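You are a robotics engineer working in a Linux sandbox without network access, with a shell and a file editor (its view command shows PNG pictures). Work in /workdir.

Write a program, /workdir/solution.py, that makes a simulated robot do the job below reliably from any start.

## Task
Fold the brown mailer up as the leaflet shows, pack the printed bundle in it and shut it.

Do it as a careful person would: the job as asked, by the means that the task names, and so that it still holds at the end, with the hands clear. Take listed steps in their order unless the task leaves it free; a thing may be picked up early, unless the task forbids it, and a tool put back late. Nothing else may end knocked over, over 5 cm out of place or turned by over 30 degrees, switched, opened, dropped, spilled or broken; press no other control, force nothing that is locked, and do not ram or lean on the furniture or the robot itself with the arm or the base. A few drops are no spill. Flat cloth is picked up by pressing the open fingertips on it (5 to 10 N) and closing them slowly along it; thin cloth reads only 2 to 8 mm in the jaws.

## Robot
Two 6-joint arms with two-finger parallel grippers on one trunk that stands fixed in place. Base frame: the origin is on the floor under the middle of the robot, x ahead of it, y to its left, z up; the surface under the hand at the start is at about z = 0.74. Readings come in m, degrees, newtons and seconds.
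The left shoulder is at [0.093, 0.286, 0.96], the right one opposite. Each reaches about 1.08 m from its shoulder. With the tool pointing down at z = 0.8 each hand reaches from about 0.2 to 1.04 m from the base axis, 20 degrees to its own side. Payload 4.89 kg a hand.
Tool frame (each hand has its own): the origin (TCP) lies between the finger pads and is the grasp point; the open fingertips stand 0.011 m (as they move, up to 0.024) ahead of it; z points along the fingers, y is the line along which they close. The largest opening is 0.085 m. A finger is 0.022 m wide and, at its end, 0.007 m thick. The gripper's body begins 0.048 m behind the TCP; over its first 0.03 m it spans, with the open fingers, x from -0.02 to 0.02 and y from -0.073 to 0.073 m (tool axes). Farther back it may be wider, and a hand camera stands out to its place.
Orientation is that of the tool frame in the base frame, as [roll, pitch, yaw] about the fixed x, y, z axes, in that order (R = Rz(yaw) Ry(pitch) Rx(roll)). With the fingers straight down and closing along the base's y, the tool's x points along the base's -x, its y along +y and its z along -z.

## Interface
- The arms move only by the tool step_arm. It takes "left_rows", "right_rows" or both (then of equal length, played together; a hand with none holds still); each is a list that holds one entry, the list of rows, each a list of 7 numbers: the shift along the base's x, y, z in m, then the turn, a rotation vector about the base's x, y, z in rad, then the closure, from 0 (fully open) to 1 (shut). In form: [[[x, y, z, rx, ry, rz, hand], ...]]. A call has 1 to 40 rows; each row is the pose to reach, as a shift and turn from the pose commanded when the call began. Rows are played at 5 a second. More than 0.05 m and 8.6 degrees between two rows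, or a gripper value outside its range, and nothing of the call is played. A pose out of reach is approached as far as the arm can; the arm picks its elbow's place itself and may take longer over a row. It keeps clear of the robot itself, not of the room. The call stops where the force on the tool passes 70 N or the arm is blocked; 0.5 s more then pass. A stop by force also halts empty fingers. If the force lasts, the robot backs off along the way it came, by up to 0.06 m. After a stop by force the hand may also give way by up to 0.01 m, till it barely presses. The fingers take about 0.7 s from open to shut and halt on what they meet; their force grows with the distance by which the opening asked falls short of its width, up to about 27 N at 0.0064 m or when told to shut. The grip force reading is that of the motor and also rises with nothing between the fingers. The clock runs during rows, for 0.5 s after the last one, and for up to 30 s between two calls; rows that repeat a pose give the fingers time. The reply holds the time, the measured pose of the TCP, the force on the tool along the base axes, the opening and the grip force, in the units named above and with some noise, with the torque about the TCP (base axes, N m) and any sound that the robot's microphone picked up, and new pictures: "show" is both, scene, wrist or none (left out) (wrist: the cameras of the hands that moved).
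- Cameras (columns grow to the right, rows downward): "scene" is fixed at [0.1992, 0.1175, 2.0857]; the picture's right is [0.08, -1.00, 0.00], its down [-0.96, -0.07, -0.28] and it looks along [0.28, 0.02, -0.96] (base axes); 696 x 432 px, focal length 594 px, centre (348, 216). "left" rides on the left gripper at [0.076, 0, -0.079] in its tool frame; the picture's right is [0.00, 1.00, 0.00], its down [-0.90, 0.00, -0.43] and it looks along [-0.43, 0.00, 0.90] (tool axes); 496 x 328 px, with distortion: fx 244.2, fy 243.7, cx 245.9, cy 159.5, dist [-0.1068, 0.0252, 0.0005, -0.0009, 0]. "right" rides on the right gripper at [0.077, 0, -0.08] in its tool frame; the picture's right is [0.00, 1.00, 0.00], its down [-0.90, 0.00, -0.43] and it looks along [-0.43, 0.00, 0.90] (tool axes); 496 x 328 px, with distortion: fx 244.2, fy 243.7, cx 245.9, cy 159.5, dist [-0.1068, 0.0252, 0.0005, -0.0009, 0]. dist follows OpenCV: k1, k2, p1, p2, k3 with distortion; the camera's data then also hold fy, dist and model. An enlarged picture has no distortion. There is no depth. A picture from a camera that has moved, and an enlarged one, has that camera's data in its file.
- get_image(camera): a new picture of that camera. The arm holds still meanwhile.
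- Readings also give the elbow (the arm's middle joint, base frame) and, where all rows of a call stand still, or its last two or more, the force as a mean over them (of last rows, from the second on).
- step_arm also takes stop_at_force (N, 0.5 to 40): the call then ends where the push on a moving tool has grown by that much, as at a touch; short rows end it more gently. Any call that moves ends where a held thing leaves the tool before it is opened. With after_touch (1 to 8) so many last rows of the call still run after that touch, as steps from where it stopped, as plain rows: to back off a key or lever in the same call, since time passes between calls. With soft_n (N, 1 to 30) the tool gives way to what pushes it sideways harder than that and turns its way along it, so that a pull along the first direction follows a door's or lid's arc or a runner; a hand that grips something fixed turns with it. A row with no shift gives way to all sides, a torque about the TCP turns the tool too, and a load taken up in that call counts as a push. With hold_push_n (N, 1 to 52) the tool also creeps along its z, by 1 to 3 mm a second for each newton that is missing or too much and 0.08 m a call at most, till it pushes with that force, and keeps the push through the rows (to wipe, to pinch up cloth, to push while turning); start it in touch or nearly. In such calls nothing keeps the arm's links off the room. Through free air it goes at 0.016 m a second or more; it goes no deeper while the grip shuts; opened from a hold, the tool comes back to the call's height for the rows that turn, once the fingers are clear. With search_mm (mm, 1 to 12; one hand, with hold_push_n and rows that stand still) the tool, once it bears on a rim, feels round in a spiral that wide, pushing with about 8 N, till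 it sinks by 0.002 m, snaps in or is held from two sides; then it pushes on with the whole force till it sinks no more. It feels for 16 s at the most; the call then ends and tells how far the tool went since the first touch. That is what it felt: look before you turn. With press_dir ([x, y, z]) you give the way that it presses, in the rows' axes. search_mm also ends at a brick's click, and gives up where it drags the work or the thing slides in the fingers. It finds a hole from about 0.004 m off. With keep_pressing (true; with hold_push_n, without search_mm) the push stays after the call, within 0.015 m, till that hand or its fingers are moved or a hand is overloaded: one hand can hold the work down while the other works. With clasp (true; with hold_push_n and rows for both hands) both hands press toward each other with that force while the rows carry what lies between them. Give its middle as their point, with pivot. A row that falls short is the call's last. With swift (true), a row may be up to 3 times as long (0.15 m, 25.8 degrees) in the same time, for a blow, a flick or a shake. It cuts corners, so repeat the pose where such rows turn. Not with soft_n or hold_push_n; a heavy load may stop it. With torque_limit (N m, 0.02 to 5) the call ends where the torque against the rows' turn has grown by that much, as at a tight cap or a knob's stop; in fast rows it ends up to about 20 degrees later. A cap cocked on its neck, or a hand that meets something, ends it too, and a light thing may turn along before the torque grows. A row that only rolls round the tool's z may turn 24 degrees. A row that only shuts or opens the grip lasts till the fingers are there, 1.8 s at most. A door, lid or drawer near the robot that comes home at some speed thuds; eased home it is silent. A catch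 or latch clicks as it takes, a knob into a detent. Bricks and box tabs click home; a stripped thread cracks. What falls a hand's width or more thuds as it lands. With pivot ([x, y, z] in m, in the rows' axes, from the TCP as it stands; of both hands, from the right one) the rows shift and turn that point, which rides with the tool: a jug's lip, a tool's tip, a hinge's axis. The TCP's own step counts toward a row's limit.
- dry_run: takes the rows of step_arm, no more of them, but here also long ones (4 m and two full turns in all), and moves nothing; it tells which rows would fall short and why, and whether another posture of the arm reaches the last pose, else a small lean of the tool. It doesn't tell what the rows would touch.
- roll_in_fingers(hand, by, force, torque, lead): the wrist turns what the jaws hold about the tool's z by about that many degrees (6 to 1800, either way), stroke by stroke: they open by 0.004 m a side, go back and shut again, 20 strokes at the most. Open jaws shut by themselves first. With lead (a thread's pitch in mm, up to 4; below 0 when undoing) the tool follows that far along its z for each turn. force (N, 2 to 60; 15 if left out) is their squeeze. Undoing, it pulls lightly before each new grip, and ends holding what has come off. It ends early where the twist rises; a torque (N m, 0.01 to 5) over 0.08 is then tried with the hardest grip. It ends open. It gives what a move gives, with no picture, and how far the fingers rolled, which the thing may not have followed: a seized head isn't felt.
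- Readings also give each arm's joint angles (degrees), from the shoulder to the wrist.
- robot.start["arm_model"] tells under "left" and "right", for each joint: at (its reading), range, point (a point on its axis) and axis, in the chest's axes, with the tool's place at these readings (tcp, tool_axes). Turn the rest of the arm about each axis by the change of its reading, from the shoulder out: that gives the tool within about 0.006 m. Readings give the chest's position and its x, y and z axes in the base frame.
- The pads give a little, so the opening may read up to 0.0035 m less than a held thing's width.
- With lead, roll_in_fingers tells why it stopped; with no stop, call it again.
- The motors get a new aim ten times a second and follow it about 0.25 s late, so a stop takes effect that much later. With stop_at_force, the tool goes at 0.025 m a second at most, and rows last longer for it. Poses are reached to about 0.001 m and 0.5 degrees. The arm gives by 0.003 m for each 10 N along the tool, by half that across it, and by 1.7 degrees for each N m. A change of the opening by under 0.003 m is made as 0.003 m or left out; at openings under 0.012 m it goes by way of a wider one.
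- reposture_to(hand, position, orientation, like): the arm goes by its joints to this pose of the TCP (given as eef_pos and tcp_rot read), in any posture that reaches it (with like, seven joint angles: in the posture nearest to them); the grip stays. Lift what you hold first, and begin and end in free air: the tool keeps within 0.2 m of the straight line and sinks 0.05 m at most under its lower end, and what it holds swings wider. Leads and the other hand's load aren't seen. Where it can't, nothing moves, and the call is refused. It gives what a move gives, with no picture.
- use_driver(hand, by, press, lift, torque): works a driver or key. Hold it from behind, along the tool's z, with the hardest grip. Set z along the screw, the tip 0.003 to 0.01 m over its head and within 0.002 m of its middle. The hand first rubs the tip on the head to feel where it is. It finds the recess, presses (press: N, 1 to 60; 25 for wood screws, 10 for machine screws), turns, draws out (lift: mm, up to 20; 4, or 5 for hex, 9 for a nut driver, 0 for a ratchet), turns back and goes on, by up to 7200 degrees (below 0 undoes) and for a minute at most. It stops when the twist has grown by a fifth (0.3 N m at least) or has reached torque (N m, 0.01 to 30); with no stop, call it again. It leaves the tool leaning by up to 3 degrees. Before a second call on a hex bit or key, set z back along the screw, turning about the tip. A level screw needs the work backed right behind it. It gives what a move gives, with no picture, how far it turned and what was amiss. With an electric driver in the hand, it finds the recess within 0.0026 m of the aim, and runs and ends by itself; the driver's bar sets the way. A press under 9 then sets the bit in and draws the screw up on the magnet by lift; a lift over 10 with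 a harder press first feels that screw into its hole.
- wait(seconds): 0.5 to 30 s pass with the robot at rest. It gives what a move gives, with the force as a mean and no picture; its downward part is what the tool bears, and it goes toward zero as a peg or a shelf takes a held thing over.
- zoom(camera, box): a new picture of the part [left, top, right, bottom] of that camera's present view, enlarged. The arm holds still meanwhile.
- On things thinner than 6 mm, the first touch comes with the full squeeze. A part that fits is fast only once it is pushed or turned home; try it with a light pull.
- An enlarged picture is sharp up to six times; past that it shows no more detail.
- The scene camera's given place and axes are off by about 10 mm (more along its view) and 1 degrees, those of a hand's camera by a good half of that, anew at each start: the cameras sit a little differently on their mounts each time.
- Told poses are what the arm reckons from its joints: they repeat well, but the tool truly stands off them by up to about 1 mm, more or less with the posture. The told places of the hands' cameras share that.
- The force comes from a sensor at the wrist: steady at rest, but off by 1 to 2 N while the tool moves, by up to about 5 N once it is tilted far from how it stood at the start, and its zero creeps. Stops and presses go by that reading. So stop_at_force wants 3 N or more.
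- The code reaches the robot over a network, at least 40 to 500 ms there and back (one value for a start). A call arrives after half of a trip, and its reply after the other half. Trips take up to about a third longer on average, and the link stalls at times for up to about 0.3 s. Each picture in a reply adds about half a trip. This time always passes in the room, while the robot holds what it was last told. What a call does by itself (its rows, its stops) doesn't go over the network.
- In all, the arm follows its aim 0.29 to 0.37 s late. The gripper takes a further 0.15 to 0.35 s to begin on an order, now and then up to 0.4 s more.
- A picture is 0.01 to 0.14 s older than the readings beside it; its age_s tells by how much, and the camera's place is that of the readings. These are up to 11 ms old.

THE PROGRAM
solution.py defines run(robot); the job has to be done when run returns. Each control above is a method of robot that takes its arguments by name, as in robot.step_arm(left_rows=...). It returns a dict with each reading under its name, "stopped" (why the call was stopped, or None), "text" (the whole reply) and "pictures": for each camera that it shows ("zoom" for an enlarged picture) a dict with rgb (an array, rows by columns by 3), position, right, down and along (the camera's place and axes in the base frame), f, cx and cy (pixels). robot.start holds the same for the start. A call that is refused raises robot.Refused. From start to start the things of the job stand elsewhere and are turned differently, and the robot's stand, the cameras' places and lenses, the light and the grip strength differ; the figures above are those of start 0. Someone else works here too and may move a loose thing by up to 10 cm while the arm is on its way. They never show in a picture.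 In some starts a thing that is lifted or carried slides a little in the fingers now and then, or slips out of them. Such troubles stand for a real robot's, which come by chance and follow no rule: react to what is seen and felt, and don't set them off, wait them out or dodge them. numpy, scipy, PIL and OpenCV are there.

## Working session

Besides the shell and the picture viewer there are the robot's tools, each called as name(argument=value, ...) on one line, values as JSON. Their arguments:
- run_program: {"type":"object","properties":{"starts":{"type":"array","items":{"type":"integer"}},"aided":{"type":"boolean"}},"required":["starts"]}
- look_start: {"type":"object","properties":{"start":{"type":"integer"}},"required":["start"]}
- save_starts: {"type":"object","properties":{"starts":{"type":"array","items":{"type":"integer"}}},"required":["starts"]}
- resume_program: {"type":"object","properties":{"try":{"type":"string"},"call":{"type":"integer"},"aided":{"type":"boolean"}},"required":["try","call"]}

Start 0 reads:
t: 0.0
left_eef_pos: [0.5035, 0.3915, 1.0762]
left_tcp_rot: [180.0, 0.0, 180.0]
left_contact_force: [0.0, 0.0, 0.0]
left_ft_torque: [0.0, 0.0, 0.0]
left_width: 0.0852
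left_grasp_force: 0.0
left_joint angles: [-13.9, -8.6, 0.0, 107.7, 99.1, 90.0, -13.9]
left_elbow: [-0.0001, 0.3981, 1.38]
right_eef_pos: [0.5485, -0.1147, 1.014]
right_tcp_rot: [-180.0, 0.0, -179.9]
right_contact_force: [0.0, 0.0, 0.0]
right_ft_torque: [0.0, 0.0, 0.0]
right_width: 0.0852
right_grasp_force: 0.1
right_joint angles: [18.6, 11.8, 0.0, 96.0, 107.9, 90.0, 18.5]
right_elbow: [0.1398, -0.386, 1.3761]
chest position: [-0.0, 0.0002, 0.9599]
chest axes: [[1.0, 0.0, 0.0], [0.0, 1.0, 0.0], [0.0, 0.0, 1.0]]
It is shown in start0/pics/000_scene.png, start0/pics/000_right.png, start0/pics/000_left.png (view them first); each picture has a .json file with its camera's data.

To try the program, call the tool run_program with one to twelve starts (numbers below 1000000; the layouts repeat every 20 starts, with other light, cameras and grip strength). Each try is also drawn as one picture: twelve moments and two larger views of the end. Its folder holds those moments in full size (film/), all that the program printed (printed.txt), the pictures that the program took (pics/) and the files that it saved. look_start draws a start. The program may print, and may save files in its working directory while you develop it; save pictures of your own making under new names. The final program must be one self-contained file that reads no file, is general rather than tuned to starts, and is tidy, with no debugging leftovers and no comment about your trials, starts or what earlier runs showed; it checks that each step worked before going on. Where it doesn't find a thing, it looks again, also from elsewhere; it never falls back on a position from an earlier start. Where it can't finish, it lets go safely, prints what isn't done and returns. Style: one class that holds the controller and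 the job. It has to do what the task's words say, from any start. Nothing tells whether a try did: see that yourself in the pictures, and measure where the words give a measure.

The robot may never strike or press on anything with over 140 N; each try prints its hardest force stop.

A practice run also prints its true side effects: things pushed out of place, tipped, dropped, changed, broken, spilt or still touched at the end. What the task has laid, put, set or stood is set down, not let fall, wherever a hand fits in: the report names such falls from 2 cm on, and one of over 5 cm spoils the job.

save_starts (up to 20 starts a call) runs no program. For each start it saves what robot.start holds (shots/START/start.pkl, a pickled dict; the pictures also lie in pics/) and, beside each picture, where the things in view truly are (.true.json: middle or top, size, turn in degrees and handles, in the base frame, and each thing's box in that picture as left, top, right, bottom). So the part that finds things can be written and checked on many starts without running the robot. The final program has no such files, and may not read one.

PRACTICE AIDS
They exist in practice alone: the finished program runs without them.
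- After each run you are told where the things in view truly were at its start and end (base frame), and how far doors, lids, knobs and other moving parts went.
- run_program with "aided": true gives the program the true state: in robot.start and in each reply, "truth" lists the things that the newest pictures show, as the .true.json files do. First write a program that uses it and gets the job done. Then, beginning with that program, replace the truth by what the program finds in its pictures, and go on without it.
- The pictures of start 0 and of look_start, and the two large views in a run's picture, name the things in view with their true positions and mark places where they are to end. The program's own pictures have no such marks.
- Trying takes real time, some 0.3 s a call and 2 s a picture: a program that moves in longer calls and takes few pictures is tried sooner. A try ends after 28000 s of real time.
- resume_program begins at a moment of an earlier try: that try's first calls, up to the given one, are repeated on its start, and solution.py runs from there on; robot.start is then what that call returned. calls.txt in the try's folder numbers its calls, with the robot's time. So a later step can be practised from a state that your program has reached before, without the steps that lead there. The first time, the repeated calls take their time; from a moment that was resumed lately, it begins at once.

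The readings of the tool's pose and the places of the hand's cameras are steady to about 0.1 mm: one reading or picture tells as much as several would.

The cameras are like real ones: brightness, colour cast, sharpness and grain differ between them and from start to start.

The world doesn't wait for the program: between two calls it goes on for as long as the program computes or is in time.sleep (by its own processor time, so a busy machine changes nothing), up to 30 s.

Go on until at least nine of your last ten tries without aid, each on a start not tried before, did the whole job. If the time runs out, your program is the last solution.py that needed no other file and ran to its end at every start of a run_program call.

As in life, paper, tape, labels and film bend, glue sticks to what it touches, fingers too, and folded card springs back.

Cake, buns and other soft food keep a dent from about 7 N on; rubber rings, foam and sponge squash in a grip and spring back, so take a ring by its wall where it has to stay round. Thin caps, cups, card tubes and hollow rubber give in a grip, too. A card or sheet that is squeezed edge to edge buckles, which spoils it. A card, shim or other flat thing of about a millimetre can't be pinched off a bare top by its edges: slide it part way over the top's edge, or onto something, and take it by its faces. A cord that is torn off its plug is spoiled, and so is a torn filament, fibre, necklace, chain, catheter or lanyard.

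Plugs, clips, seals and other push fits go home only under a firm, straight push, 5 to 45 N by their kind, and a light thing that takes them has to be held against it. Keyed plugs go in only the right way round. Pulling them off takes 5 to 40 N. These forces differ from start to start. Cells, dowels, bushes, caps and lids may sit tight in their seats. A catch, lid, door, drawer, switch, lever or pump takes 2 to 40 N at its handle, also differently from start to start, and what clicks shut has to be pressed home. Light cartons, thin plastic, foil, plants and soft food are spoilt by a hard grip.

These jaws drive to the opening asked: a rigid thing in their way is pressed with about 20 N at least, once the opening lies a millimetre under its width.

```bash
cd /workdir; ls -laR . | head -50; cat start0/pics/*.json; nproc; free -g; python3 -c "import cv2, scipy, numpy; print(cv2.__version__, scipy.__version__, numpy.__version__)"
```

```text
.:
total 16
drwxr-xr-x  4 agent agent 4096 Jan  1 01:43 .
drwxr-xr-x 22 root  root  4096 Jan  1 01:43 ..
drwxr-xr-x  2 agent agent 4096 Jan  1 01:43 pics
drwxr-xr-x  3 agent agent 4096 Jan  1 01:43 start0

./pics:
total 8
drwxr-xr-x 2 agent agent 4096 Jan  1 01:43 .
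drwxr-xr-x 4 agent agent 4096 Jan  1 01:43 ..

./start0:
total 12
drwxr-xr-x 3 agent agent 4096 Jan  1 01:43 .
drwxr-xr-x 4 agent agent 4096 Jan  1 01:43 ..
drwxr-xr-x 2 agent agent 4096 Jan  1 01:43 pics

./start0/pics:
total 944
drwxr-xr-x 2 agent agent   4096 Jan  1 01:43 .
drwxr-xr-x 3 agent agent   4096 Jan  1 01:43 ..
-rw-r--r-- 1 agent agent    275 Jan  1  1970 000_left.json
-rw-r--r-- 1 agent agent 236119 Jan  1  1970 000_left.png
-rw-r--r-- 1 agent agent    274 Jan  1  1970 000_right.json
-rw-r--r-- 1 agent agent 226891 Jan  1  1970 000_right.png
-rw-r--r-- 1 agent agent    197 Jan  1  1970 000_scene.json
-rw-r--r-- 1 agent agent 476321 Jan  1  1970 000_scene.png
{"position": [0.428, 0.3911, 1.1538], "right": [0.0003, 1.0, -0.0003], "down": [0.9022, -0.0001, 0.4314], "along": [0.4314, -0.0004, -0.9022], "f": 244.2, "cx": 245.9, "cy": 159.5, "fy": 243.7, "dist": [-0.1068, 0.0252, 0.0005, -0.0009, 0], "model": "radial", "age_s": 0.023}{"position": [0.4714, -0.1142, 1.0942], "right": [-0.0006, 1.0, 0.0002], "down": [0.9023, 0.0005, 0.4313], "along": [0.4313, 0.0004, -0.9023], "f": 244.2, "cx": 245.9, "cy": 159.5, "fy": 243.7, "dist": [-0.1068, 0.0252, 0.0005, -0.0009, 0], "model": "radial", "age_s": 0.02}{"position": [0.1992, 0.1175, 2.0857], "right": [0.0778, -0.997, 0.0], "down": [-0.9576, -0.0747, -0.2783], "along": [0.2775, 0.0216, -0.9605], "f": 593.5, "cx": 348.0, "cy": 216.0, "age_s": 0.101}2
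               total        used        free      shared  buff/cache   available
Mem:               3           0           3           0           0           3
Swap:              0           0           0
4.12.0 1.16.1 2.3.5
```

View /workdir/start0/pics/000_scene.png

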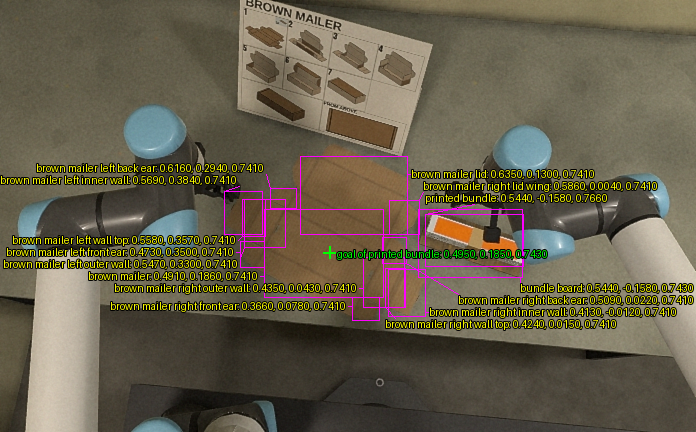

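View /workdir/start0/pics/000_right.png

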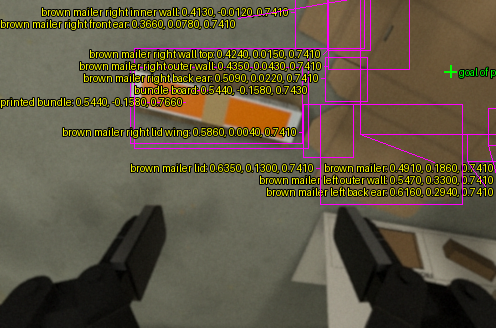

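View /workdir/start0/pics/000_left.png

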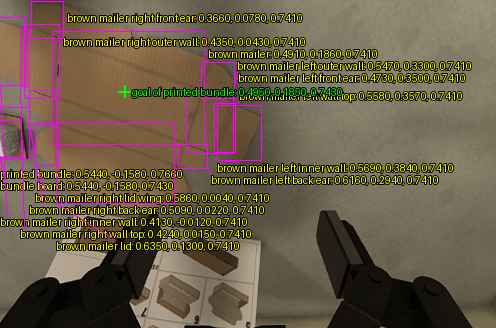

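save_starts(starts=[0,1,2,3,4,5,6,7,8,9,10,11,12,13,14,15,16,17,18,19])

```text
shots/0: start.pkl, pics/000_scene.true.json, pics/000_right.true.json, pics/000_left.true.json
shots/1: start.pkl, pics/000_scene.true.json, pics/000_right.true.json, pics/000_left.true.json
shots/2: start.pkl, pics/000_scene.true.json, pics/000_right.true.json, pics/000_left.true.json
shots/3: start.pkl, pics/000_scene.true.json, pics/000_right.true.json, pics/000_left.true.json
shots/4: start.pkl, pics/000_scene.true.json, pics/000_right.true.json, pics/000_left.true.json
shots/5: start.pkl, pics/000_scene.true.json, pics/000_right.true.json, pics/000_left.true.json
shots/6: start.pkl, pics/000_scene.true.json, pics/000_right.true.json, pics/000_left.true.json
shots/7: start.pkl, pics/000_scene.true.json, pics/000_right.true.json, pics/000_left.true.json
shots/8: start.pkl, pics/000_scene.true.json, pics/000_right.true.json, pics/000_left.true.json
shots/9: start.pkl, pics/000_scene.true.json, pics/000_right.true.json, pics/000_left.true.json
shots/10: start.pkl, pics/000_scene.true.json, pics/000_right.true.json, pics/000_left.true.json
shots/11: start.pkl, pics/000_scene.true.json, pics/000_right.true.json, pics/000_left.true.json
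shots/12: start.pkl, pics/000_scene.true.json, pics/000_right.true.json, pics/000_left.true.json
shots/13: start.pkl, pics/000_scene.true.json, pics/000_right.true.json, pics/000_left.true.json
shots/14: start.pkl, pics/000_scene.true.json, pics/000_right.true.json, pics/000_left.true.json
shots/15: start.pkl, pics/000_scene.true.json, pics/000_right.true.json, pics/000_left.true.json
shots/16: start.pkl, pics/000_scene.true.json, pics/000_right.true.json, pics/000_left.true.json
shots/17: start.pkl, pics/000_scene.true.json, pics/000_right.true.json, pics/000_left.true.json
shots/18: start.pkl, pics/000_scene.true.json, pics/000_right.true.json, pics/000_left.true.json
shots/19: start.pkl, pics/000_scene.true.json, pics/000_right.true.json, pics/000_left.true.json
```

```bash
cd /workdir; ls shots/0 shots/0/pics; cat shots/0/pics/*scene*.true.json; python3 -c "
import pickle
d=pickle.load(open('shots/0/start.pkl','rb'))
for k,v in d.items():
    if k!='pictures': print(k,v)
for k,v in d['pictures'].items(): print(k,{a:(b if a!='rgb' else b.shape) for a,b in v.items()})
"
```

```text
shots/0:
pics
start.pkl

shots/0/pics:
000_left.json
000_left.png
000_left.true.json
000_right.json
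000_right.png
000_right.true.json
000_scene.json
000_scene.png
000_scene.true.json
{"time_s": 0.0, "things": [{"name": "brown mailer", "centre": [0.491, 0.186, 0.741], "size": [0.254, 0.103, 0.003], "yaw": -111.0, "tilt": 0, "foot_top_z": [0.74, 0.743], "box": [264, 209, 383, 297]}, {"name": "printed bundle", "centre": [0.544, -0.158, 0.766], "size": [0.222, 0.044, 0.04], "yaw": 76.0, "tilt": 0, "foot_top_z": [0.746, 0.786], "box": [425, 214, 523, 266]}, {"name": "brown mailer inside", "top": [0.495, 0.185, 0.743], "size": [0.21, 0.076], "yaw": -111.0}, {"name": "bundle board", "centre": [0.544, -0.158, 0.743], "size": [0.09, 0.24, 0.006], "yaw": -14.0, "tilt": 0, "foot_top_z": [0.74, 0.746], "box": [418, 209, 522, 277]}, {"name": "brown mailer right lid wing", "centre": [0.586, 0.004, 0.741], "handles": [[0.59, -0.016, 0.741]], "moves": "turns", "axis": [-0.93, 0.37, 0.0], "pivot": [0.591, 0.023, 0.741], "now": 0.0, "shut_open": [90.0, 0.0], "box": [389, 200, 419, 234]}, {"name": "brown mailer right back ear", "centre": [0.509, 0.022, 0.741], "handles": [[0.499, 0.008, 0.741]], "moves": "turns", "axis": [-0.93, 0.37, 0.0], "pivot": [0.519, 0.042, 0.741], "now": 0.0, "shut_open": [90.0, 0.0], "box": [382, 237, 406, 263]}, {"name": "brown mailer right inner wall", "centre": [0.413, -0.012, 0.741], "handles": [[0.406, -0.029, 0.741]], "moves": "turns", "axis": [-0.93, 0.37, 0.0], "pivot": [0.423, 0.012, 0.741], "now": 0.0, "shut_open": [90.0, 0.0], "box": [388, 269, 425, 316]}, {"name": "brown mailer right wall top", "centre": [0.424, 0.015, 0.741], "moves": "turns", "axis": [-0.93, 0.37, 0.0], "pivot": [0.425, 0.018, 0.741], "now": 0.0, "shut_open": [90.0, 0.0], "box": [385, 268, 405, 307]}, {"name": "brown mailer right outer wall", "centre": [0.435, 0.043, 0.741], "moves":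 "turns", "axis": [-0.93, 0.37, 0.0], "pivot": [0.444, 0.068, 0.741], "now": -0.0, "shut_open": [90.0, 0.0], "box": [363, 257, 404, 307]}, {"name": "brown mailer left front ear", "centre": [0.473, 0.35, 0.741], "handles": [[0.483, 0.365, 0.741]], "moves": "turns", "axis": [0.93, -0.37, 0.0], "pivot": [0.463, 0.33, 0.741], "now": -0.0, "shut_open": [90.0, 0.0], "box": [240, 241, 264, 267]}, {"name": "brown mailer left wall top", "centre": [0.558, 0.357, 0.741], "moves": "turns", "axis": [0.93, -0.37, 0.0], "pivot": [0.557, 0.354, 0.741], "now": 0.0, "shut_open": [90.0, 0.0], "box": [242, 199, 265, 236]}, {"name": "brown mailer left inner wall", "centre": [0.569, 0.384, 0.741], "handles": [[0.575, 0.402, 0.741]], "moves": "turns", "axis": [0.93, -0.37, 0.0], "pivot": [0.559, 0.36, 0.741], "now": 0.0, "shut_open": [90.0, 0.0], "box": [224, 191, 262, 234]}, {"name": "brown mailer left outer wall", "centre": [0.547, 0.33, 0.741], "moves": "turns", "axis": [0.93, -0.37, 0.0], "pivot": [0.537, 0.305, 0.741], "now": -0.0, "shut_open": [90.0, 0.0], "box": [244, 199, 285, 247]}, {"name": "brown mailer left back ear", "centre": [0.616, 0.294, 0.741], "handles": [[0.618, 0.312, 0.741]], "moves": "turns", "axis": [0.93, -0.37, 0.0], "pivot": [0.609, 0.273, 0.741], "now": 0.0, "shut_open": [90.0, 0.0], "box": [270, 188, 296, 208]}, {"name": "brown mailer lid", "centre": [0.635, 0.13, 0.741], "moves": "turns", "axis": [-0.37, -0.93, 0.0], "pivot": [0.588, 0.148, 0.741], "now": -0.0, "shut_open": [90.0, 0.0], "box": [300, 156, 407, 234]}, {"name": "brown mailer right front ear", "centre": [0.366, 0.078, 0.741], "handles": [[0.363, 0.061, 0.741]], "moves": "turns", "axis": [-0.93, 0.37, 0.0], "pivot": [0.372, 0.1, 0.741], "now": -0.0, "shut_open": [90.0, 0.0], "box": [352, 297, 379, 320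]}]}stopped None
text t: 0.0
left_eef_pos: [0.5035, 0.3915, 1.0762]
left_tcp_rot: [180.0, 0.0, 180.0]
left_contact_force: [0.0, 0.0, 0.0]
left_ft_torque: [0.0, 0.0, 0.0]
left_width: 0.0852
left_grasp_force: 0.0
left_joint angles: [-13.9, -8.6, 0.0, 107.7, 99.1, 90.0, -13.9]
left_elbow: [-0.0001, 0.3981, 1.38]
right_eef_pos: [0.5485, -0.1147, 1.014]
right_tcp_rot: [-180.0, 0.0, -179.9]
right_contact_force: [0.0, 0.0, 0.0]
right_ft_torque: [0.0, 0.0, 0.0]
right_width: 0.0852
right_grasp_force: 0.1
right_joint angles: [18.6, 11.8, 0.0, 96.0, 107.9, 90.0, 18.5]
right_elbow: [0.1398, -0.386, 1.3761]
chest position: [-0.0, 0.0002, 0.9599]
chest axes: [[1.0, 0.0, 0.0], [0.0, 1.0, 0.0], [0.0, 0.0, 1.0]]
t 0.0
left_eef_pos [0.5035, 0.3915, 1.0762]
left_tcp_rot [180.0, 0.0, 180.0]
left_contact_force [0.0, 0.0, 0.0]
left_ft_torque [0.0, 0.0, 0.0]
left_width 0.0852
left_grasp_force 0.0
left_joint angles [-13.9, -8.6, 0.0, 107.7, 99.1, 90.0, -13.9]
left_elbow [-0.0001, 0.3981, 1.38]
right_eef_pos [0.5485, -0.1147, 1.014]
right_tcp_rot [-180.0, 0.0, -179.9]
right_contact_force [0.0, 0.0, 0.0]
right_ft_torque [0.0, 0.0, 0.0]
right_width 0.0852
right_grasp_force 0.1
right_joint angles [18.6, 11.8, 0.0, 96.0, 107.9, 90.0, 18.5]
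right_elbow [0.1398, -0.386, 1.3761]
chest position [-0.0, 0.0002, 0.9599]
chest axes [[1.0, 0.0, 0.0], [0.0, 1.0, 0.0], [0.0, 0.0, 1.0]]
arm_model {'left': {'at': [-13.88, -8.57, 0.0, 107.66, 99.09, 89.98, -13.88], 'range': [[-170.0, 170.0], [-95.0, 112.0], [0.0, 0.0], [2.0, 164.0], [-66.0, 273.0], [-170.0, 170.0], [-175.0, 175.0]], 'point': [[0.06, 0.42, 0.0], [0.0931, 0.286, 0.0], [0.0931, 0.286, 0.0], [0.0002, 0.398, 0.4203], [0.376, 0.4909, 0.3583], [0.4065, 0.3676, 0.3583], [0.5035, 0.3915, 0.2583]], 'axis': [[0.0, 0.0, -1.0], [-0.2399, 0.9708, 0.0], [0.0, 0.0, 0.0], [-0.2399, 0.9708, 0.0], [0.2399, -0.9708, 0.0], [0.9708, 0.2399, -0.0001], [0.0, 0.0004, 1.0]], 'slides': [False, False, False, False, False, False, False], 'tcp': [0.5035, 0.3915, 0.1162], 'tool_axes': [[-1.0, 0.0, 0.0], [0.0, 1.0, -0.0004], [0.0, -0.0004, -1.0]]}, 'right': {'at': [18.55, 11.81, 0.0, 96.02, 107.86, 89.98, 18.5], 'range': [[-170.0, 170.0], [-95.0, 112.0], [0.0, 0.0], [2.0, 164.0], [-66.0, 273.0], [-170.0, 170.0], [-175.0, 175.0]], 'point': [[0.06, -0.42, 0.0], [0.0161, -0.2892, 0.0], [0.0161, -0.2892, 0.0], [0.1402, -0.3857, 0.416], [0.494, -0.267, 0.296], [0.4536, -0.1466, 0.296], [0.5484, -0.1147, 0.196]], 'axis': [[0.0, 0.0, 1.0], [-0.3182, 0.948, 0.0], [0.0, 0.0, 0.0], [-0.3182, 0.948, 0.0], [0.3182, -0.948, 0.0], [-0.948, -0.3182, -0.0005], [0.0003, 0.0005, -1.0]], 'slides': [False, False, False, False, False, False, False], 'tcp': [0.5485, -0.1146, 0.054], 'tool_axes': [[-1.0, -0.001, -0.0003], [-0.001, 1.0, 0.0005], [0.0003, 0.0005, -1.0]]}}
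scene {'position': array([0.1992, 0.1175, 2.0857]), 'right': array([ 0.0778, -0.997 ,  0.    ]), 'down': array([-0.9576, -0.0747, -0.2783]), 'along': array([ 0.2775,  0.0216, -0.9605]), 'f': 593.5, 'cx': 348.0, 'cy': 216.0, 'age_s': 0.101, 'rgb': (432, 696, 3)}
right {'position': array([ 0.4714, -0.1142,  1.0942]), 'right': array([-6.e-04,  1.e+00,  2.e-04]), 'down': array([9.023e-01, 5.000e-04, 4.313e-01]), 'along': array([ 4.313e-01,  4.000e-04, -9.023e-01]), 'f': 244.2, 'cx': 245.9, 'cy': 159.5, 'fy': 243.7, 'dist': array([-0.1068,  0.0252,  0.0005, -0.0009,  0.    ]), 'model': 'radial', 'age_s': 0.02, 'rgb': (328, 496, 3)}
left {'position': array([0.428 , 0.3911, 1.1538]), 'right': array([ 3.e-04,  1.e+00, -3.e-04]), 'down': array([ 9.022e-01, -1.000e-04,  4.314e-01]), 'along': array([ 4.314e-01, -4.000e-04, -9.022e-01]), 'f': 244.2, 'cx': 245.9, 'cy': 159.5, 'fy': 243.7, 'dist': array([-0.1068,  0.0252,  0.0005, -0.0009,  0.    ]), 'model': 'radial', 'age_s': 0.023, 'rgb': (328, 496, 3)}
```

```bash
cd /workdir; mkdir -p dev; cat > dev/mont.py <<'E'
import pickle, numpy as np, cv2, json
ims=[]
for s in range(20):
    d=pickle.load(open(f'shots/{s}/start.pkl','rb'))
    im=d['pictures']['scene']['rgb'].copy()
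    cv2.putText(im,str(s),(10,30),0,1,(255,255,0),2)
    ims.append(im)
    T=json.load(open(f'shots/{s}/pics/000_scene.true.json'))['things']
    D={t['name']:t for t in T}
    m=D.get('brown mailer'); b=D.get('printed bundle'); i=D.get('brown mailer inside'); bb=D.get('bundle board')
    print(s,m['centre'],m['size'],m['yaw'],'|',b and (b['centre'],b['size'],b['yaw']),'|',i and i['size'],bb and bb['size'],[t['name'] for t in T if 'mailer' not in t['name'] and 'bundle' not in t['name']], len(T))
for k in range(0,20,6):
    x=ims[k:k+6]
    while len(x)<6: x.append(np.zeros_like(ims[0]))
    M=np.vstack([np.hstack(x[i:i+2]) for i in (0,2,4)])
    cv2.imwrite(f'dev/m{k//6}.png',M[...,::-1])
E
python3 dev/mont.py
cat > solution.py <<'E'
def run(robot):
    r = robot.zoom(camera="scene", box=[230, 0, 440, 160])
    r = robot.zoom(camera="scene", box=[235, 0, 340, 75])
    r = robot.zoom(camera="scene", box=[330, 20, 440, 95])
    r = robot.zoom(camera="scene", box=[235, 45, 340, 135])
    r = robot.zoom(camera="scene", box=[320, 70, 435, 160])
    r = robot.zoom(camera="scene", box=[210, 140, 440, 330])
    r = robot.zoom(camera="scene", box=[410, 190, 540, 290])
    print(r['text'])
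E
```

```text
0 [0.491, 0.186, 0.741] [0.254, 0.103, 0.003] -111.0 | ([0.544, -0.158, 0.766], [0.222, 0.044, 0.04], 76.0) | [0.21, 0.076] [0.09, 0.24, 0.006] [] 16
1 [0.385, 0.17, 0.741] [0.254, 0.103, 0.003] -106.0 | ([0.39, -0.163, 0.766], [0.222, 0.044, 0.04], 17.0) | [0.21, 0.076] [0.09, 0.24, 0.006] [] 16
2 [0.455, 0.121, 0.741] [0.254, 0.103, 0.003] -119.0 | ([0.447, -0.225, 0.766], [0.222, 0.044, 0.04], 176.0) | [0.21, 0.076] [0.09, 0.24, 0.006] [] 16
3 [0.404, 0.228, 0.741] [0.254, 0.103, 0.003] -93.0 | ([0.434, -0.157, 0.766], [0.222, 0.044, 0.04], -31.0) | [0.21, 0.076] [0.09, 0.24, 0.006] [] 16
4 [0.452, 0.171, 0.741] [0.254, 0.103, 0.003] -97.0 | ([0.529, -0.143, 0.766], [0.222, 0.044, 0.04], -156.0) | [0.21, 0.076] [0.09, 0.24, 0.006] [] 16
5 [0.424, 0.274, 0.741] [0.254, 0.103, 0.003] -88.0 | ([0.389, -0.105, 0.766], [0.222, 0.044, 0.04], -52.0) | [0.21, 0.076] [0.09, 0.24, 0.006] [] 16
6 [0.371, 0.221, 0.741] [0.254, 0.103, 0.003] -115.0 | ([0.389, -0.19, 0.766], [0.222, 0.044, 0.04], -139.0) | [0.21, 0.076] [0.09, 0.24, 0.006] [] 16
7 [0.412, 0.14, 0.741] [0.254, 0.103, 0.003] -111.0 | ([0.413, -0.149, 0.766], [0.222, 0.044, 0.04], -174.0) | [0.21, 0.076] [0.09, 0.24, 0.006] [] 16
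8 [0.383, 0.177, 0.741] [0.254, 0.103, 0.003] -86.0 | ([0.374, -0.176, 0.766], [0.222, 0.044, 0.04], 9.0) | [0.21, 0.076] None [] 16
9 [0.417, 0.185, 0.741] [0.254, 0.103, 0.003] -66.0 | ([0.449, -0.151, 0.766], [0.222, 0.044, 0.04], 3.0) | [0.21, 0.076] [0.09, 0.24, 0.006] [] 16
10 [0.398, 0.033, 0.741] [0.254, 0.103, 0.003] -107.0 | ([0.458, -0.286, 0.766], [0.222, 0.044, 0.04], -139.0) | [0.21, 0.076] [0.09, 0.24, 0.006] [] 16
11 [0.441, 0.093, 0.741] [0.254, 0.103, 0.003] -102.0 | ([0.577, -0.177, 0.766], [0.222, 0.044, 0.04], 41.0) | [0.21, 0.076] [0.09, 0.24, 0.006] [] 16
12 [0.365, 0.148, 0.741] [0.254, 0.103, 0.003] -118.0 | ([0.488, -0.154, 0.766], [0.222, 0.044, 0.04], 165.0) | [0.21, 0.076] [0.09, 0.24, 0.006] [] 16
13 [0.382, 0.1, 0.741] [0.254, 0.103, 0.003] -73.0 | ([0.429, -0.266, 0.766], [0.222, 0.044, 0.04], -33.0) | [0.21, 0.076] [0.09, 0.24, 0.006] [] 16
14 [0.453, 0.221, 0.741] [0.254, 0.103, 0.003] -98.0 | ([0.514, -0.095, 0.766], [0.222, 0.044, 0.04], 67.0) | [0.21, 0.076] [0.09, 0.24, 0.006] [] 16
15 [0.403, 0.218, 0.741] [0.254, 0.103, 0.003] -109.0 | ([0.387, -0.189, 0.766], [0.222, 0.044, 0.04], 153.0) | [0.21, 0.076] [0.09, 0.24, 0.006] [] 16
16 [0.432, 0.26, 0.741] [0.254, 0.103, 0.003] -99.0 | ([0.437, -0.132, 0.766], [0.222, 0.044, 0.04], -28.0) | [0.21, 0.076] [0.09, 0.24, 0.006] [] 16
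17 [0.437, 0.148, 0.741] [0.254, 0.103, 0.003] -120.0 | ([0.426, -0.189, 0.766], [0.222, 0.044, 0.04], -16.0) | [0.21, 0.076] [0.09, 0.24, 0.006] [] 16
18 [0.387, 0.219, 0.741] [0.254, 0.103, 0.003] -105.0 | ([0.44, -0.156, 0.766], [0.222, 0.044, 0.04], 150.0) | [0.21, 0.076] [0.09, 0.24, 0.006] [] 16
19 [0.337, 0.202, 0.741] [0.254, 0.103, 0.003] -106.0 | ([0.485, -0.169, 0.766], [0.222, 0.044, 0.04], 44.0) | [0.21, 0.076] [0.09, 0.24, 0.006] [] 16
```

run_program(starts=[0], aided=true)

```text
start 0: the program ran to its end; ended at 3 s after 7 calls; force stops 0; side effects: none; picture: runs/002_start0/film.png
truly, at the start (base frame, m): brown mailer middle [0.491, 0.186, 0.741], turned -111.0 degrees; printed bundle middle [0.544, -0.158, 0.766], turned 76.0 degrees; brown mailer inside top [0.495, 0.185, 0.743], turned -111.0 degrees; bundle board middle [0.544, -0.158, 0.743], turned -14.0 degrees; brown mailer right lid wing middle [0.586, 0.004, 0.741], turned to 0.0 degrees (shut 90.0, open 0.0); brown mailer right back ear middle [0.509, 0.022, 0.741], turned to 0.0 degrees (shut 90.0, open 0.0); brown mailer right inner wall middle [0.413, -0.012, 0.741], turned to 0.0 degrees (shut 90.0, open 0.0); brown mailer right wall top middle [0.424, 0.015, 0.741], turned to 0.0 degrees (shut 90.0, open 0.0); brown mailer right outer wall middle [0.435, 0.043, 0.741], turned to -0.0 degrees (shut 90.0, open 0.0); brown mailer left front ear middle [0.473, 0.35, 0.741], turned to -0.0 degrees (shut 90.0, open 0.0); brown mailer left wall top middle [0.558, 0.357, 0.741], turned to 0.0 degrees (shut 90.0, open 0.0); brown mailer left inner wall middle [0.569, 0.384, 0.741], turned to 0.0 degrees (shut 90.0, open 0.0); brown mailer left outer wall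 middle [0.547, 0.33, 0.741], turned to -0.0 degrees (shut 90.0, open 0.0); brown mailer left back ear middle [0.616, 0.294, 0.741], turned to 0.0 degrees (shut 90.0, open 0.0); brown mailer lid middle [0.635, 0.13, 0.741], turned to -0.0 degrees (shut 90.0, open 0.0); brown mailer right front ear middle [0.366, 0.078, 0.741], turned to -0.0 degrees (shut 90.0, open 0.0)
truly, at the end (base frame, m): brown mailer middle [0.491, 0.186, 0.741], turned -111.0 degrees; printed bundle middle [0.544, -0.158, 0.766], turned 76.0 degrees; brown mailer inside top [0.495, 0.185, 0.743], turned -111.0 degrees; bundle board middle [0.544, -0.158, 0.743], turned -14.0 degrees; brown mailer right lid wing middle [0.586, 0.004, 0.741], turned to 0.0 degrees (shut 90.0, open 0.0); brown mailer right back ear middle [0.509, 0.022, 0.741], turned to 0.0 degrees (shut 90.0, open 0.0); brown mailer right inner wall middle [0.413, -0.012, 0.741], turned to 0.0 degrees (shut 90.0, open 0.0); brown mailer right wall top middle [0.424, 0.015, 0.741], turned to 0.0 degrees (shut 90.0, open 0.0); brown mailer right outer wall middle [0.435, 0.043, 0.741], turned to -0.0 degrees (shut 90.0, open 0.0); brown mailer left front ear middle [0.473, 0.35, 0.741], turned to -0.0 degrees (shut 90.0, open 0.0); brown mailer left wall top middle [0.558, 0.357, 0.741], turned to 0.0 degrees (shut 90.0, open 0.0); brown mailer left inner wall middle [0.569, 0.384, 0.741], turned to 0.0 degrees (shut 90.0, open 0.0); brown mailer left outer wall middle [0.547, 0.33, 0.741], turned to -0.0 degrees (shut 90.0, open 0.0); brown mailer left back ear middle [0.616, 0.294, 0.741], turned to 0.0 degrees (shut 90.0, open 0.0); brown mailer lid middle [0.635, 0.13, 0.741], turned to -0.0 degrees (shut 90.0, open 0.0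); brown mailer right front ear middle [0.366, 0.078, 0.741], turned to -0.0 degrees (shut 90.0, open 0.0)
truly, parts that move: brown mailer right lid wing turns from 90 (shut) to 0 (open) degrees: 0 at the start, 0 to 0 on the way, 0 at the end; brown mailer right back ear turns from 90 (shut) to 0 (open) degrees: 0 at the start, 0 to 0 on the way, 0 at the end; brown mailer right inner wall turns from 90 (shut) to 0 (open) degrees: 0 at the start, 0 to 0 on the way, 0 at the end; brown mailer right wall top turns from 90 (shut) to 0 (open) degrees: 0 at the start, 0 to 0 on the way, 0 at the end; brown mailer right outer wall turns from 90 (shut) to 0 (open) degrees: -0 at the start, -0 to -0 on the way, -0 at the end; brown mailer left front ear turns from 90 (shut) to 0 (open) degrees: -0 at the start, -0 to -0 on the way, -0 at the end; brown mailer left wall top turns from 90 (shut) to 0 (open) degrees: 0 at the start, 0 to 0 on the way, 0 at the end; brown mailer left inner wall turns from 90 (shut) to 0 (open) degrees: 0 at the start, 0 to 0 on the way, 0 at the end
4.32 times; it has an f, cx and cy of its own
```

```bash
cd /workdir; ls -R runs/002_start0; cat runs/002_start0/calls.txt; cat runs/002_start0/printed.txt
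```

```text
runs/002_start0:
calls.txt
film
film.png
pics
printed.txt
solution.py

runs/002_start0/film:
00_0s.png
01_0s.png
02_0s.png
03_0s.png
04_0s.png
05_0s.png
06_3s.png
07_3s.png
08_3s.png
09_3s.png
10_3s.png
11_3s.png

runs/002_start0/pics:
000_left.json
000_left.png
000_right.json
000_right.png
000_scene.json
000_scene.png
001_zoom.json
001_zoom.png
002_zoom.json
002_zoom.png
003_zoom.json
003_zoom.png
004_zoom.json
004_zoom.png
005_zoom.json
005_zoom.png
006_zoom.json
006_zoom.png
007_zoom.json
007_zoom.png
1 0.2 s zoom
2 0.6 s zoom
3 0.9 s zoom
4 1.3 s zoom
5 1.7 s zoom
6 2.0 s zoom
7 2.4 s zoom
4.32 times; it has an f, cx and cy of its own
```

View /workdir/dev/m0.png

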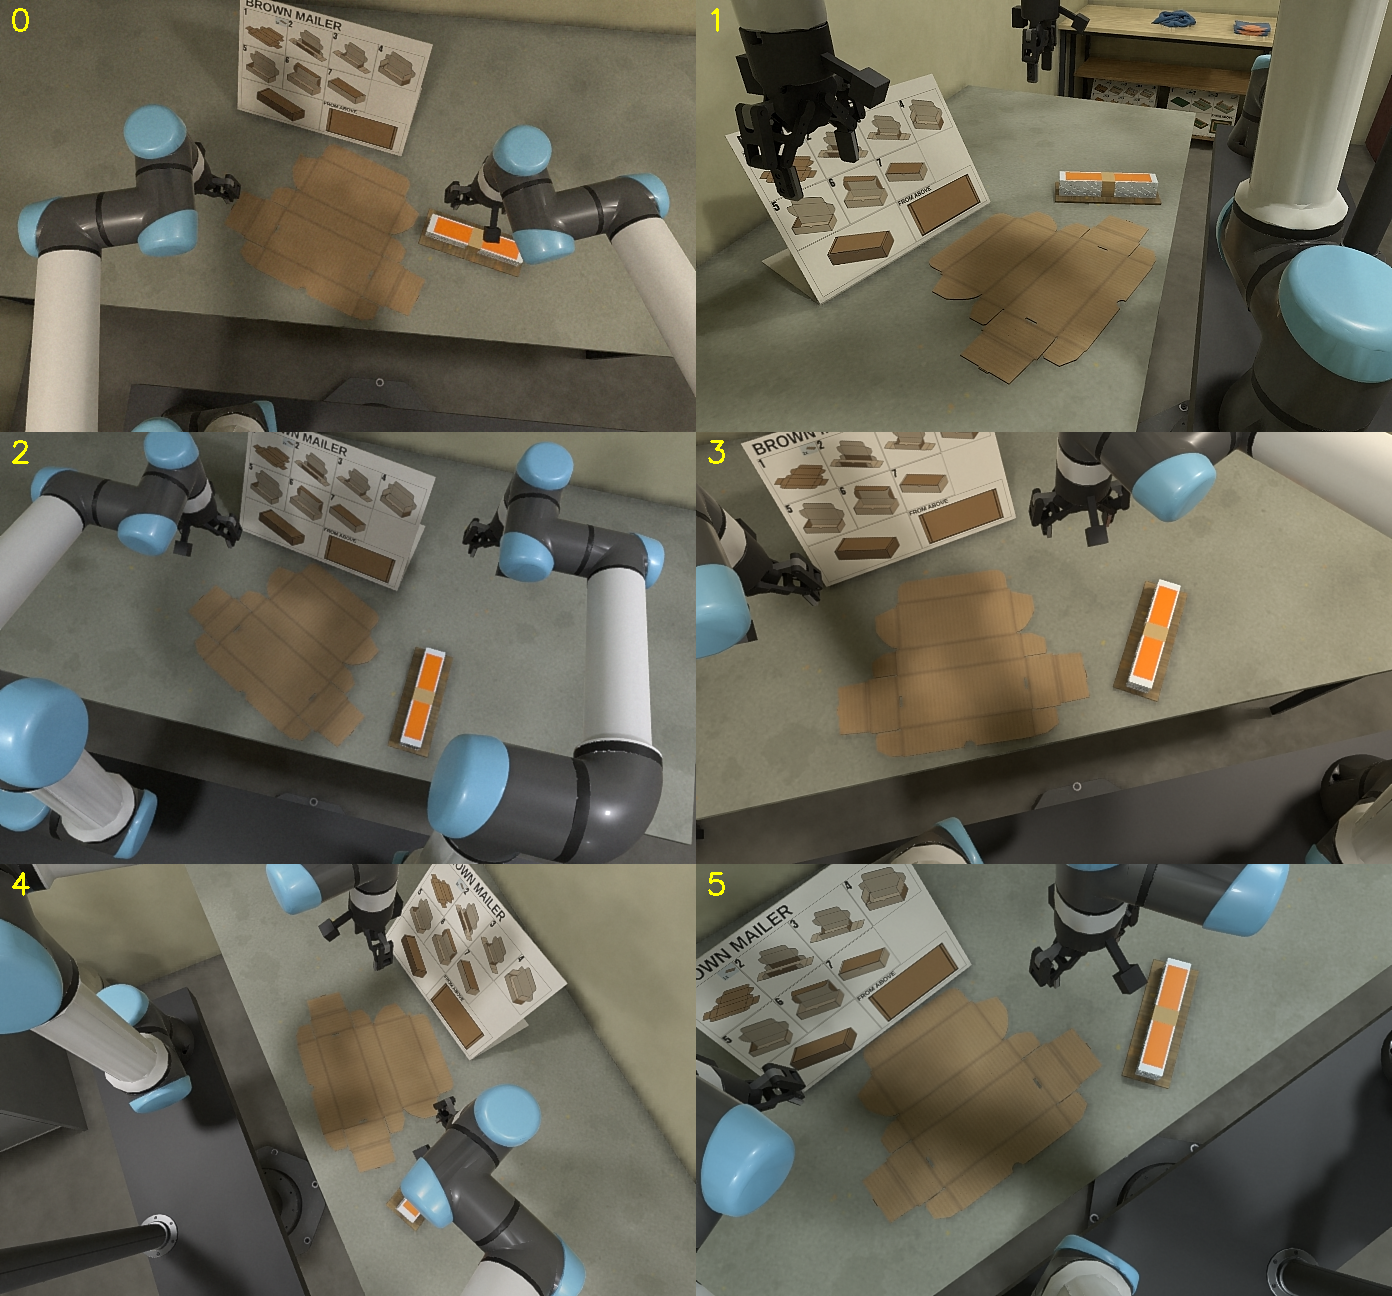

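View /workdir/runs/002_start0/pics/001_zoom.png

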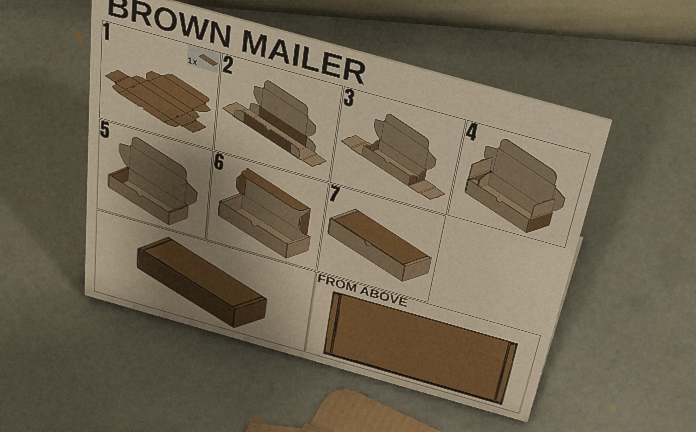

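View /workdir/runs/002_start0/pics/002_zoom.png

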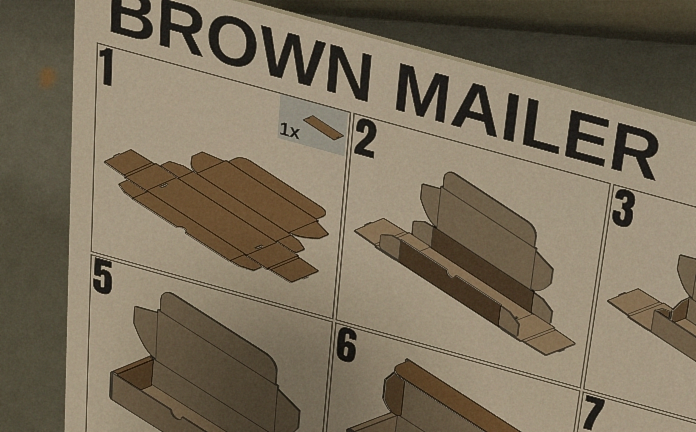

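View /workdir/runs/002_start0/pics/006_zoom.png

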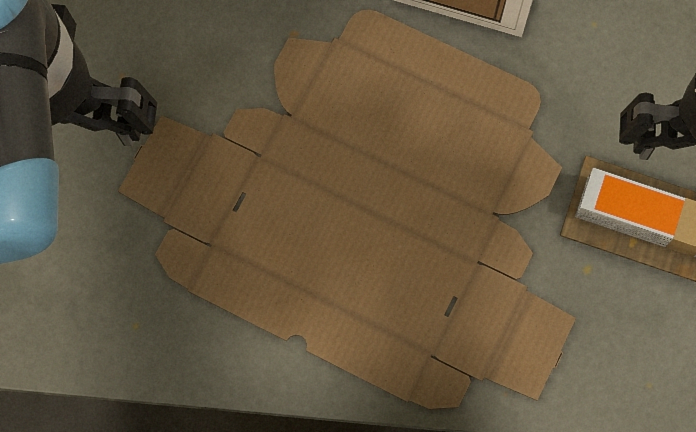

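View /workdir/runs/002_start0/film.png

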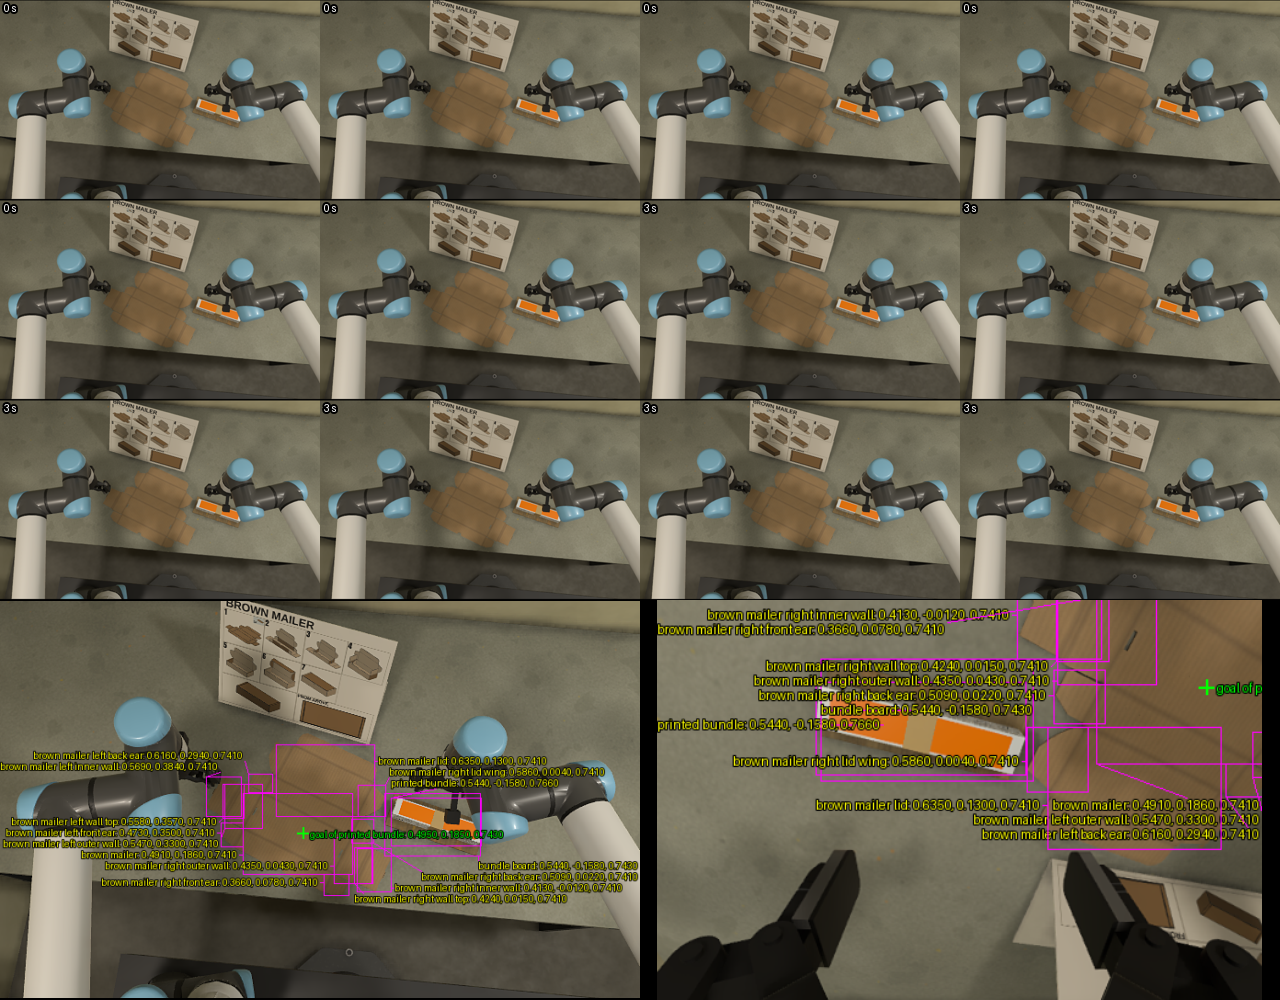

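```bash
cd /workdir; python3 -c "
import cv2,numpy as np
p='runs/002_start0/pics/'
a=[cv2.imread(p+f'00{i}_zoom.png') for i in (3,4,5,7)]
M=np.vstack([np.hstack(a[:2]),np.hstack(a[2:])])
cv2.imwrite('dev/a.png',np.clip(M*1.5,0,255).astype('uint8'))
"; for s in 0 1 3 4 5; do python3 - <<E
import json
for c in ('scene','left','right'):
    T=json.load(open('shots/$s/pics/000_%s.true.json'%c))['things']
    print($s,c,[t['name'].replace('brown mailer','') for t in T])
E
done
```

```text
0 scene ['', 'printed bundle', ' inside', 'bundle board', ' right lid wing', ' right back ear', ' right inner wall', ' right wall top', ' right outer wall', ' left front ear', ' left wall top', ' left inner wall', ' left outer wall', ' left back ear', ' lid', ' right front ear']
0 left ['', 'printed bundle', ' inside', 'bundle board', ' right lid wing', ' right back ear', ' right inner wall', ' right wall top', ' right outer wall', ' left front ear', ' left wall top', ' left inner wall', ' left outer wall', ' left back ear', ' lid', ' right front ear']
0 right ['', 'printed bundle', ' inside', 'bundle board', ' right lid wing', ' right back ear', ' right inner wall', ' right wall top', ' right outer wall', ' left front ear', ' left wall top', ' left inner wall', ' left outer wall', ' left back ear', ' lid', ' right front ear']
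1 scene ['', 'printed bundle', ' inside', ' right lid wing', 'bundle board', ' right back ear', ' right inner wall', ' left inner wall', ' tuck flap', ' right wall top', ' left back ear', ' right outer wall', ' left wall top', ' left lid wing', ' lid', ' left outer wall']
1 left ['', 'printed bundle', ' inside', ' right lid wing', 'bundle board', ' right back ear', ' right inner wall', ' left inner wall', ' tuck flap', ' right wall top', ' left back ear', ' right outer wall', ' left wall top', ' left lid wing', ' lid', ' left outer wall']
1 right ['', 'printed bundle', ' inside', ' right lid wing', 'bundle board', ' right back ear', ' right inner wall', ' left inner wall', ' tuck flap', ' right wall top', ' left back ear', ' right outer wall', ' left wall top', ' left lid wing', ' lid', ' left outer wall']
3 scene ['', 'printed bundle', ' inside', ' right lid wing', ' right back ear', ' right inner wall', ' right wall top', ' right outer wall', 'bundle board', ' left back ear', ' left inner wall', ' left wall top', ' left outer wall', ' left lid wing', ' lid', ' tuck flap']
3 left ['', 'printed bundle', ' inside', ' right lid wing', ' right back ear', ' right inner wall', ' right wall top', ' right outer wall', 'bundle board', ' left back ear', ' left inner wall', ' left wall top', ' left outer wall', ' left lid wing', ' lid', ' tuck flap']
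3 right ['', 'printed bundle', ' inside', ' right lid wing', ' right back ear', ' right inner wall', ' right wall top', ' right outer wall', 'bundle board', ' left back ear', ' left inner wall', ' left wall top', ' left outer wall', ' left lid wing', ' lid', ' tuck flap']
4 scene ['', 'printed bundle', ' inside', 'bundle board', ' right lid wing', ' right back ear', ' right inner wall', ' right wall top', ' right outer wall', ' left back ear', ' left lid wing', ' left outer wall', ' left wall top', ' left inner wall', ' right front ear', 'mailer leaflet']
4 left ['', 'printed bundle', ' inside', 'bundle board', ' right lid wing', ' right back ear', ' right inner wall', ' right wall top', ' right outer wall', ' left back ear', ' left lid wing', ' left outer wall', ' left wall top', ' left inner wall', ' right front ear', 'mailer leaflet']
4 right ['', 'printed bundle', ' inside', 'bundle board', ' right lid wing', ' right back ear', ' right inner wall', ' right wall top', ' right outer wall', ' left back ear', ' left lid wing', ' left outer wall', ' left wall top', ' left inner wall', ' right front ear', 'mailer leaflet']
5 scene ['', 'printed bundle', ' inside', ' right inner wall', ' left back ear', ' right wall top', ' left lid wing', ' right outer wall', ' right back ear', ' left inner wall', ' left wall top', ' left outer wall', ' right front ear', ' right lid wing', 'mailer leaflet', 'bundle board']
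5 left ['', 'printed bundle', ' inside', ' right inner wall', ' left back ear', ' right wall top', ' left lid wing', ' right outer wall', ' right back ear', ' left inner wall', ' left wall top', ' left outer wall', ' right front ear', ' right lid wing', 'mailer leaflet', 'bundle board']
5 right ['', 'printed bundle', ' inside', ' right inner wall', ' left back ear', ' right wall top', ' left lid wing', ' right outer wall', ' right back ear', ' left inner wall', ' left wall top', ' left outer wall', ' right front ear', ' right lid wing', 'mailer leaflet', 'bundle board']
```

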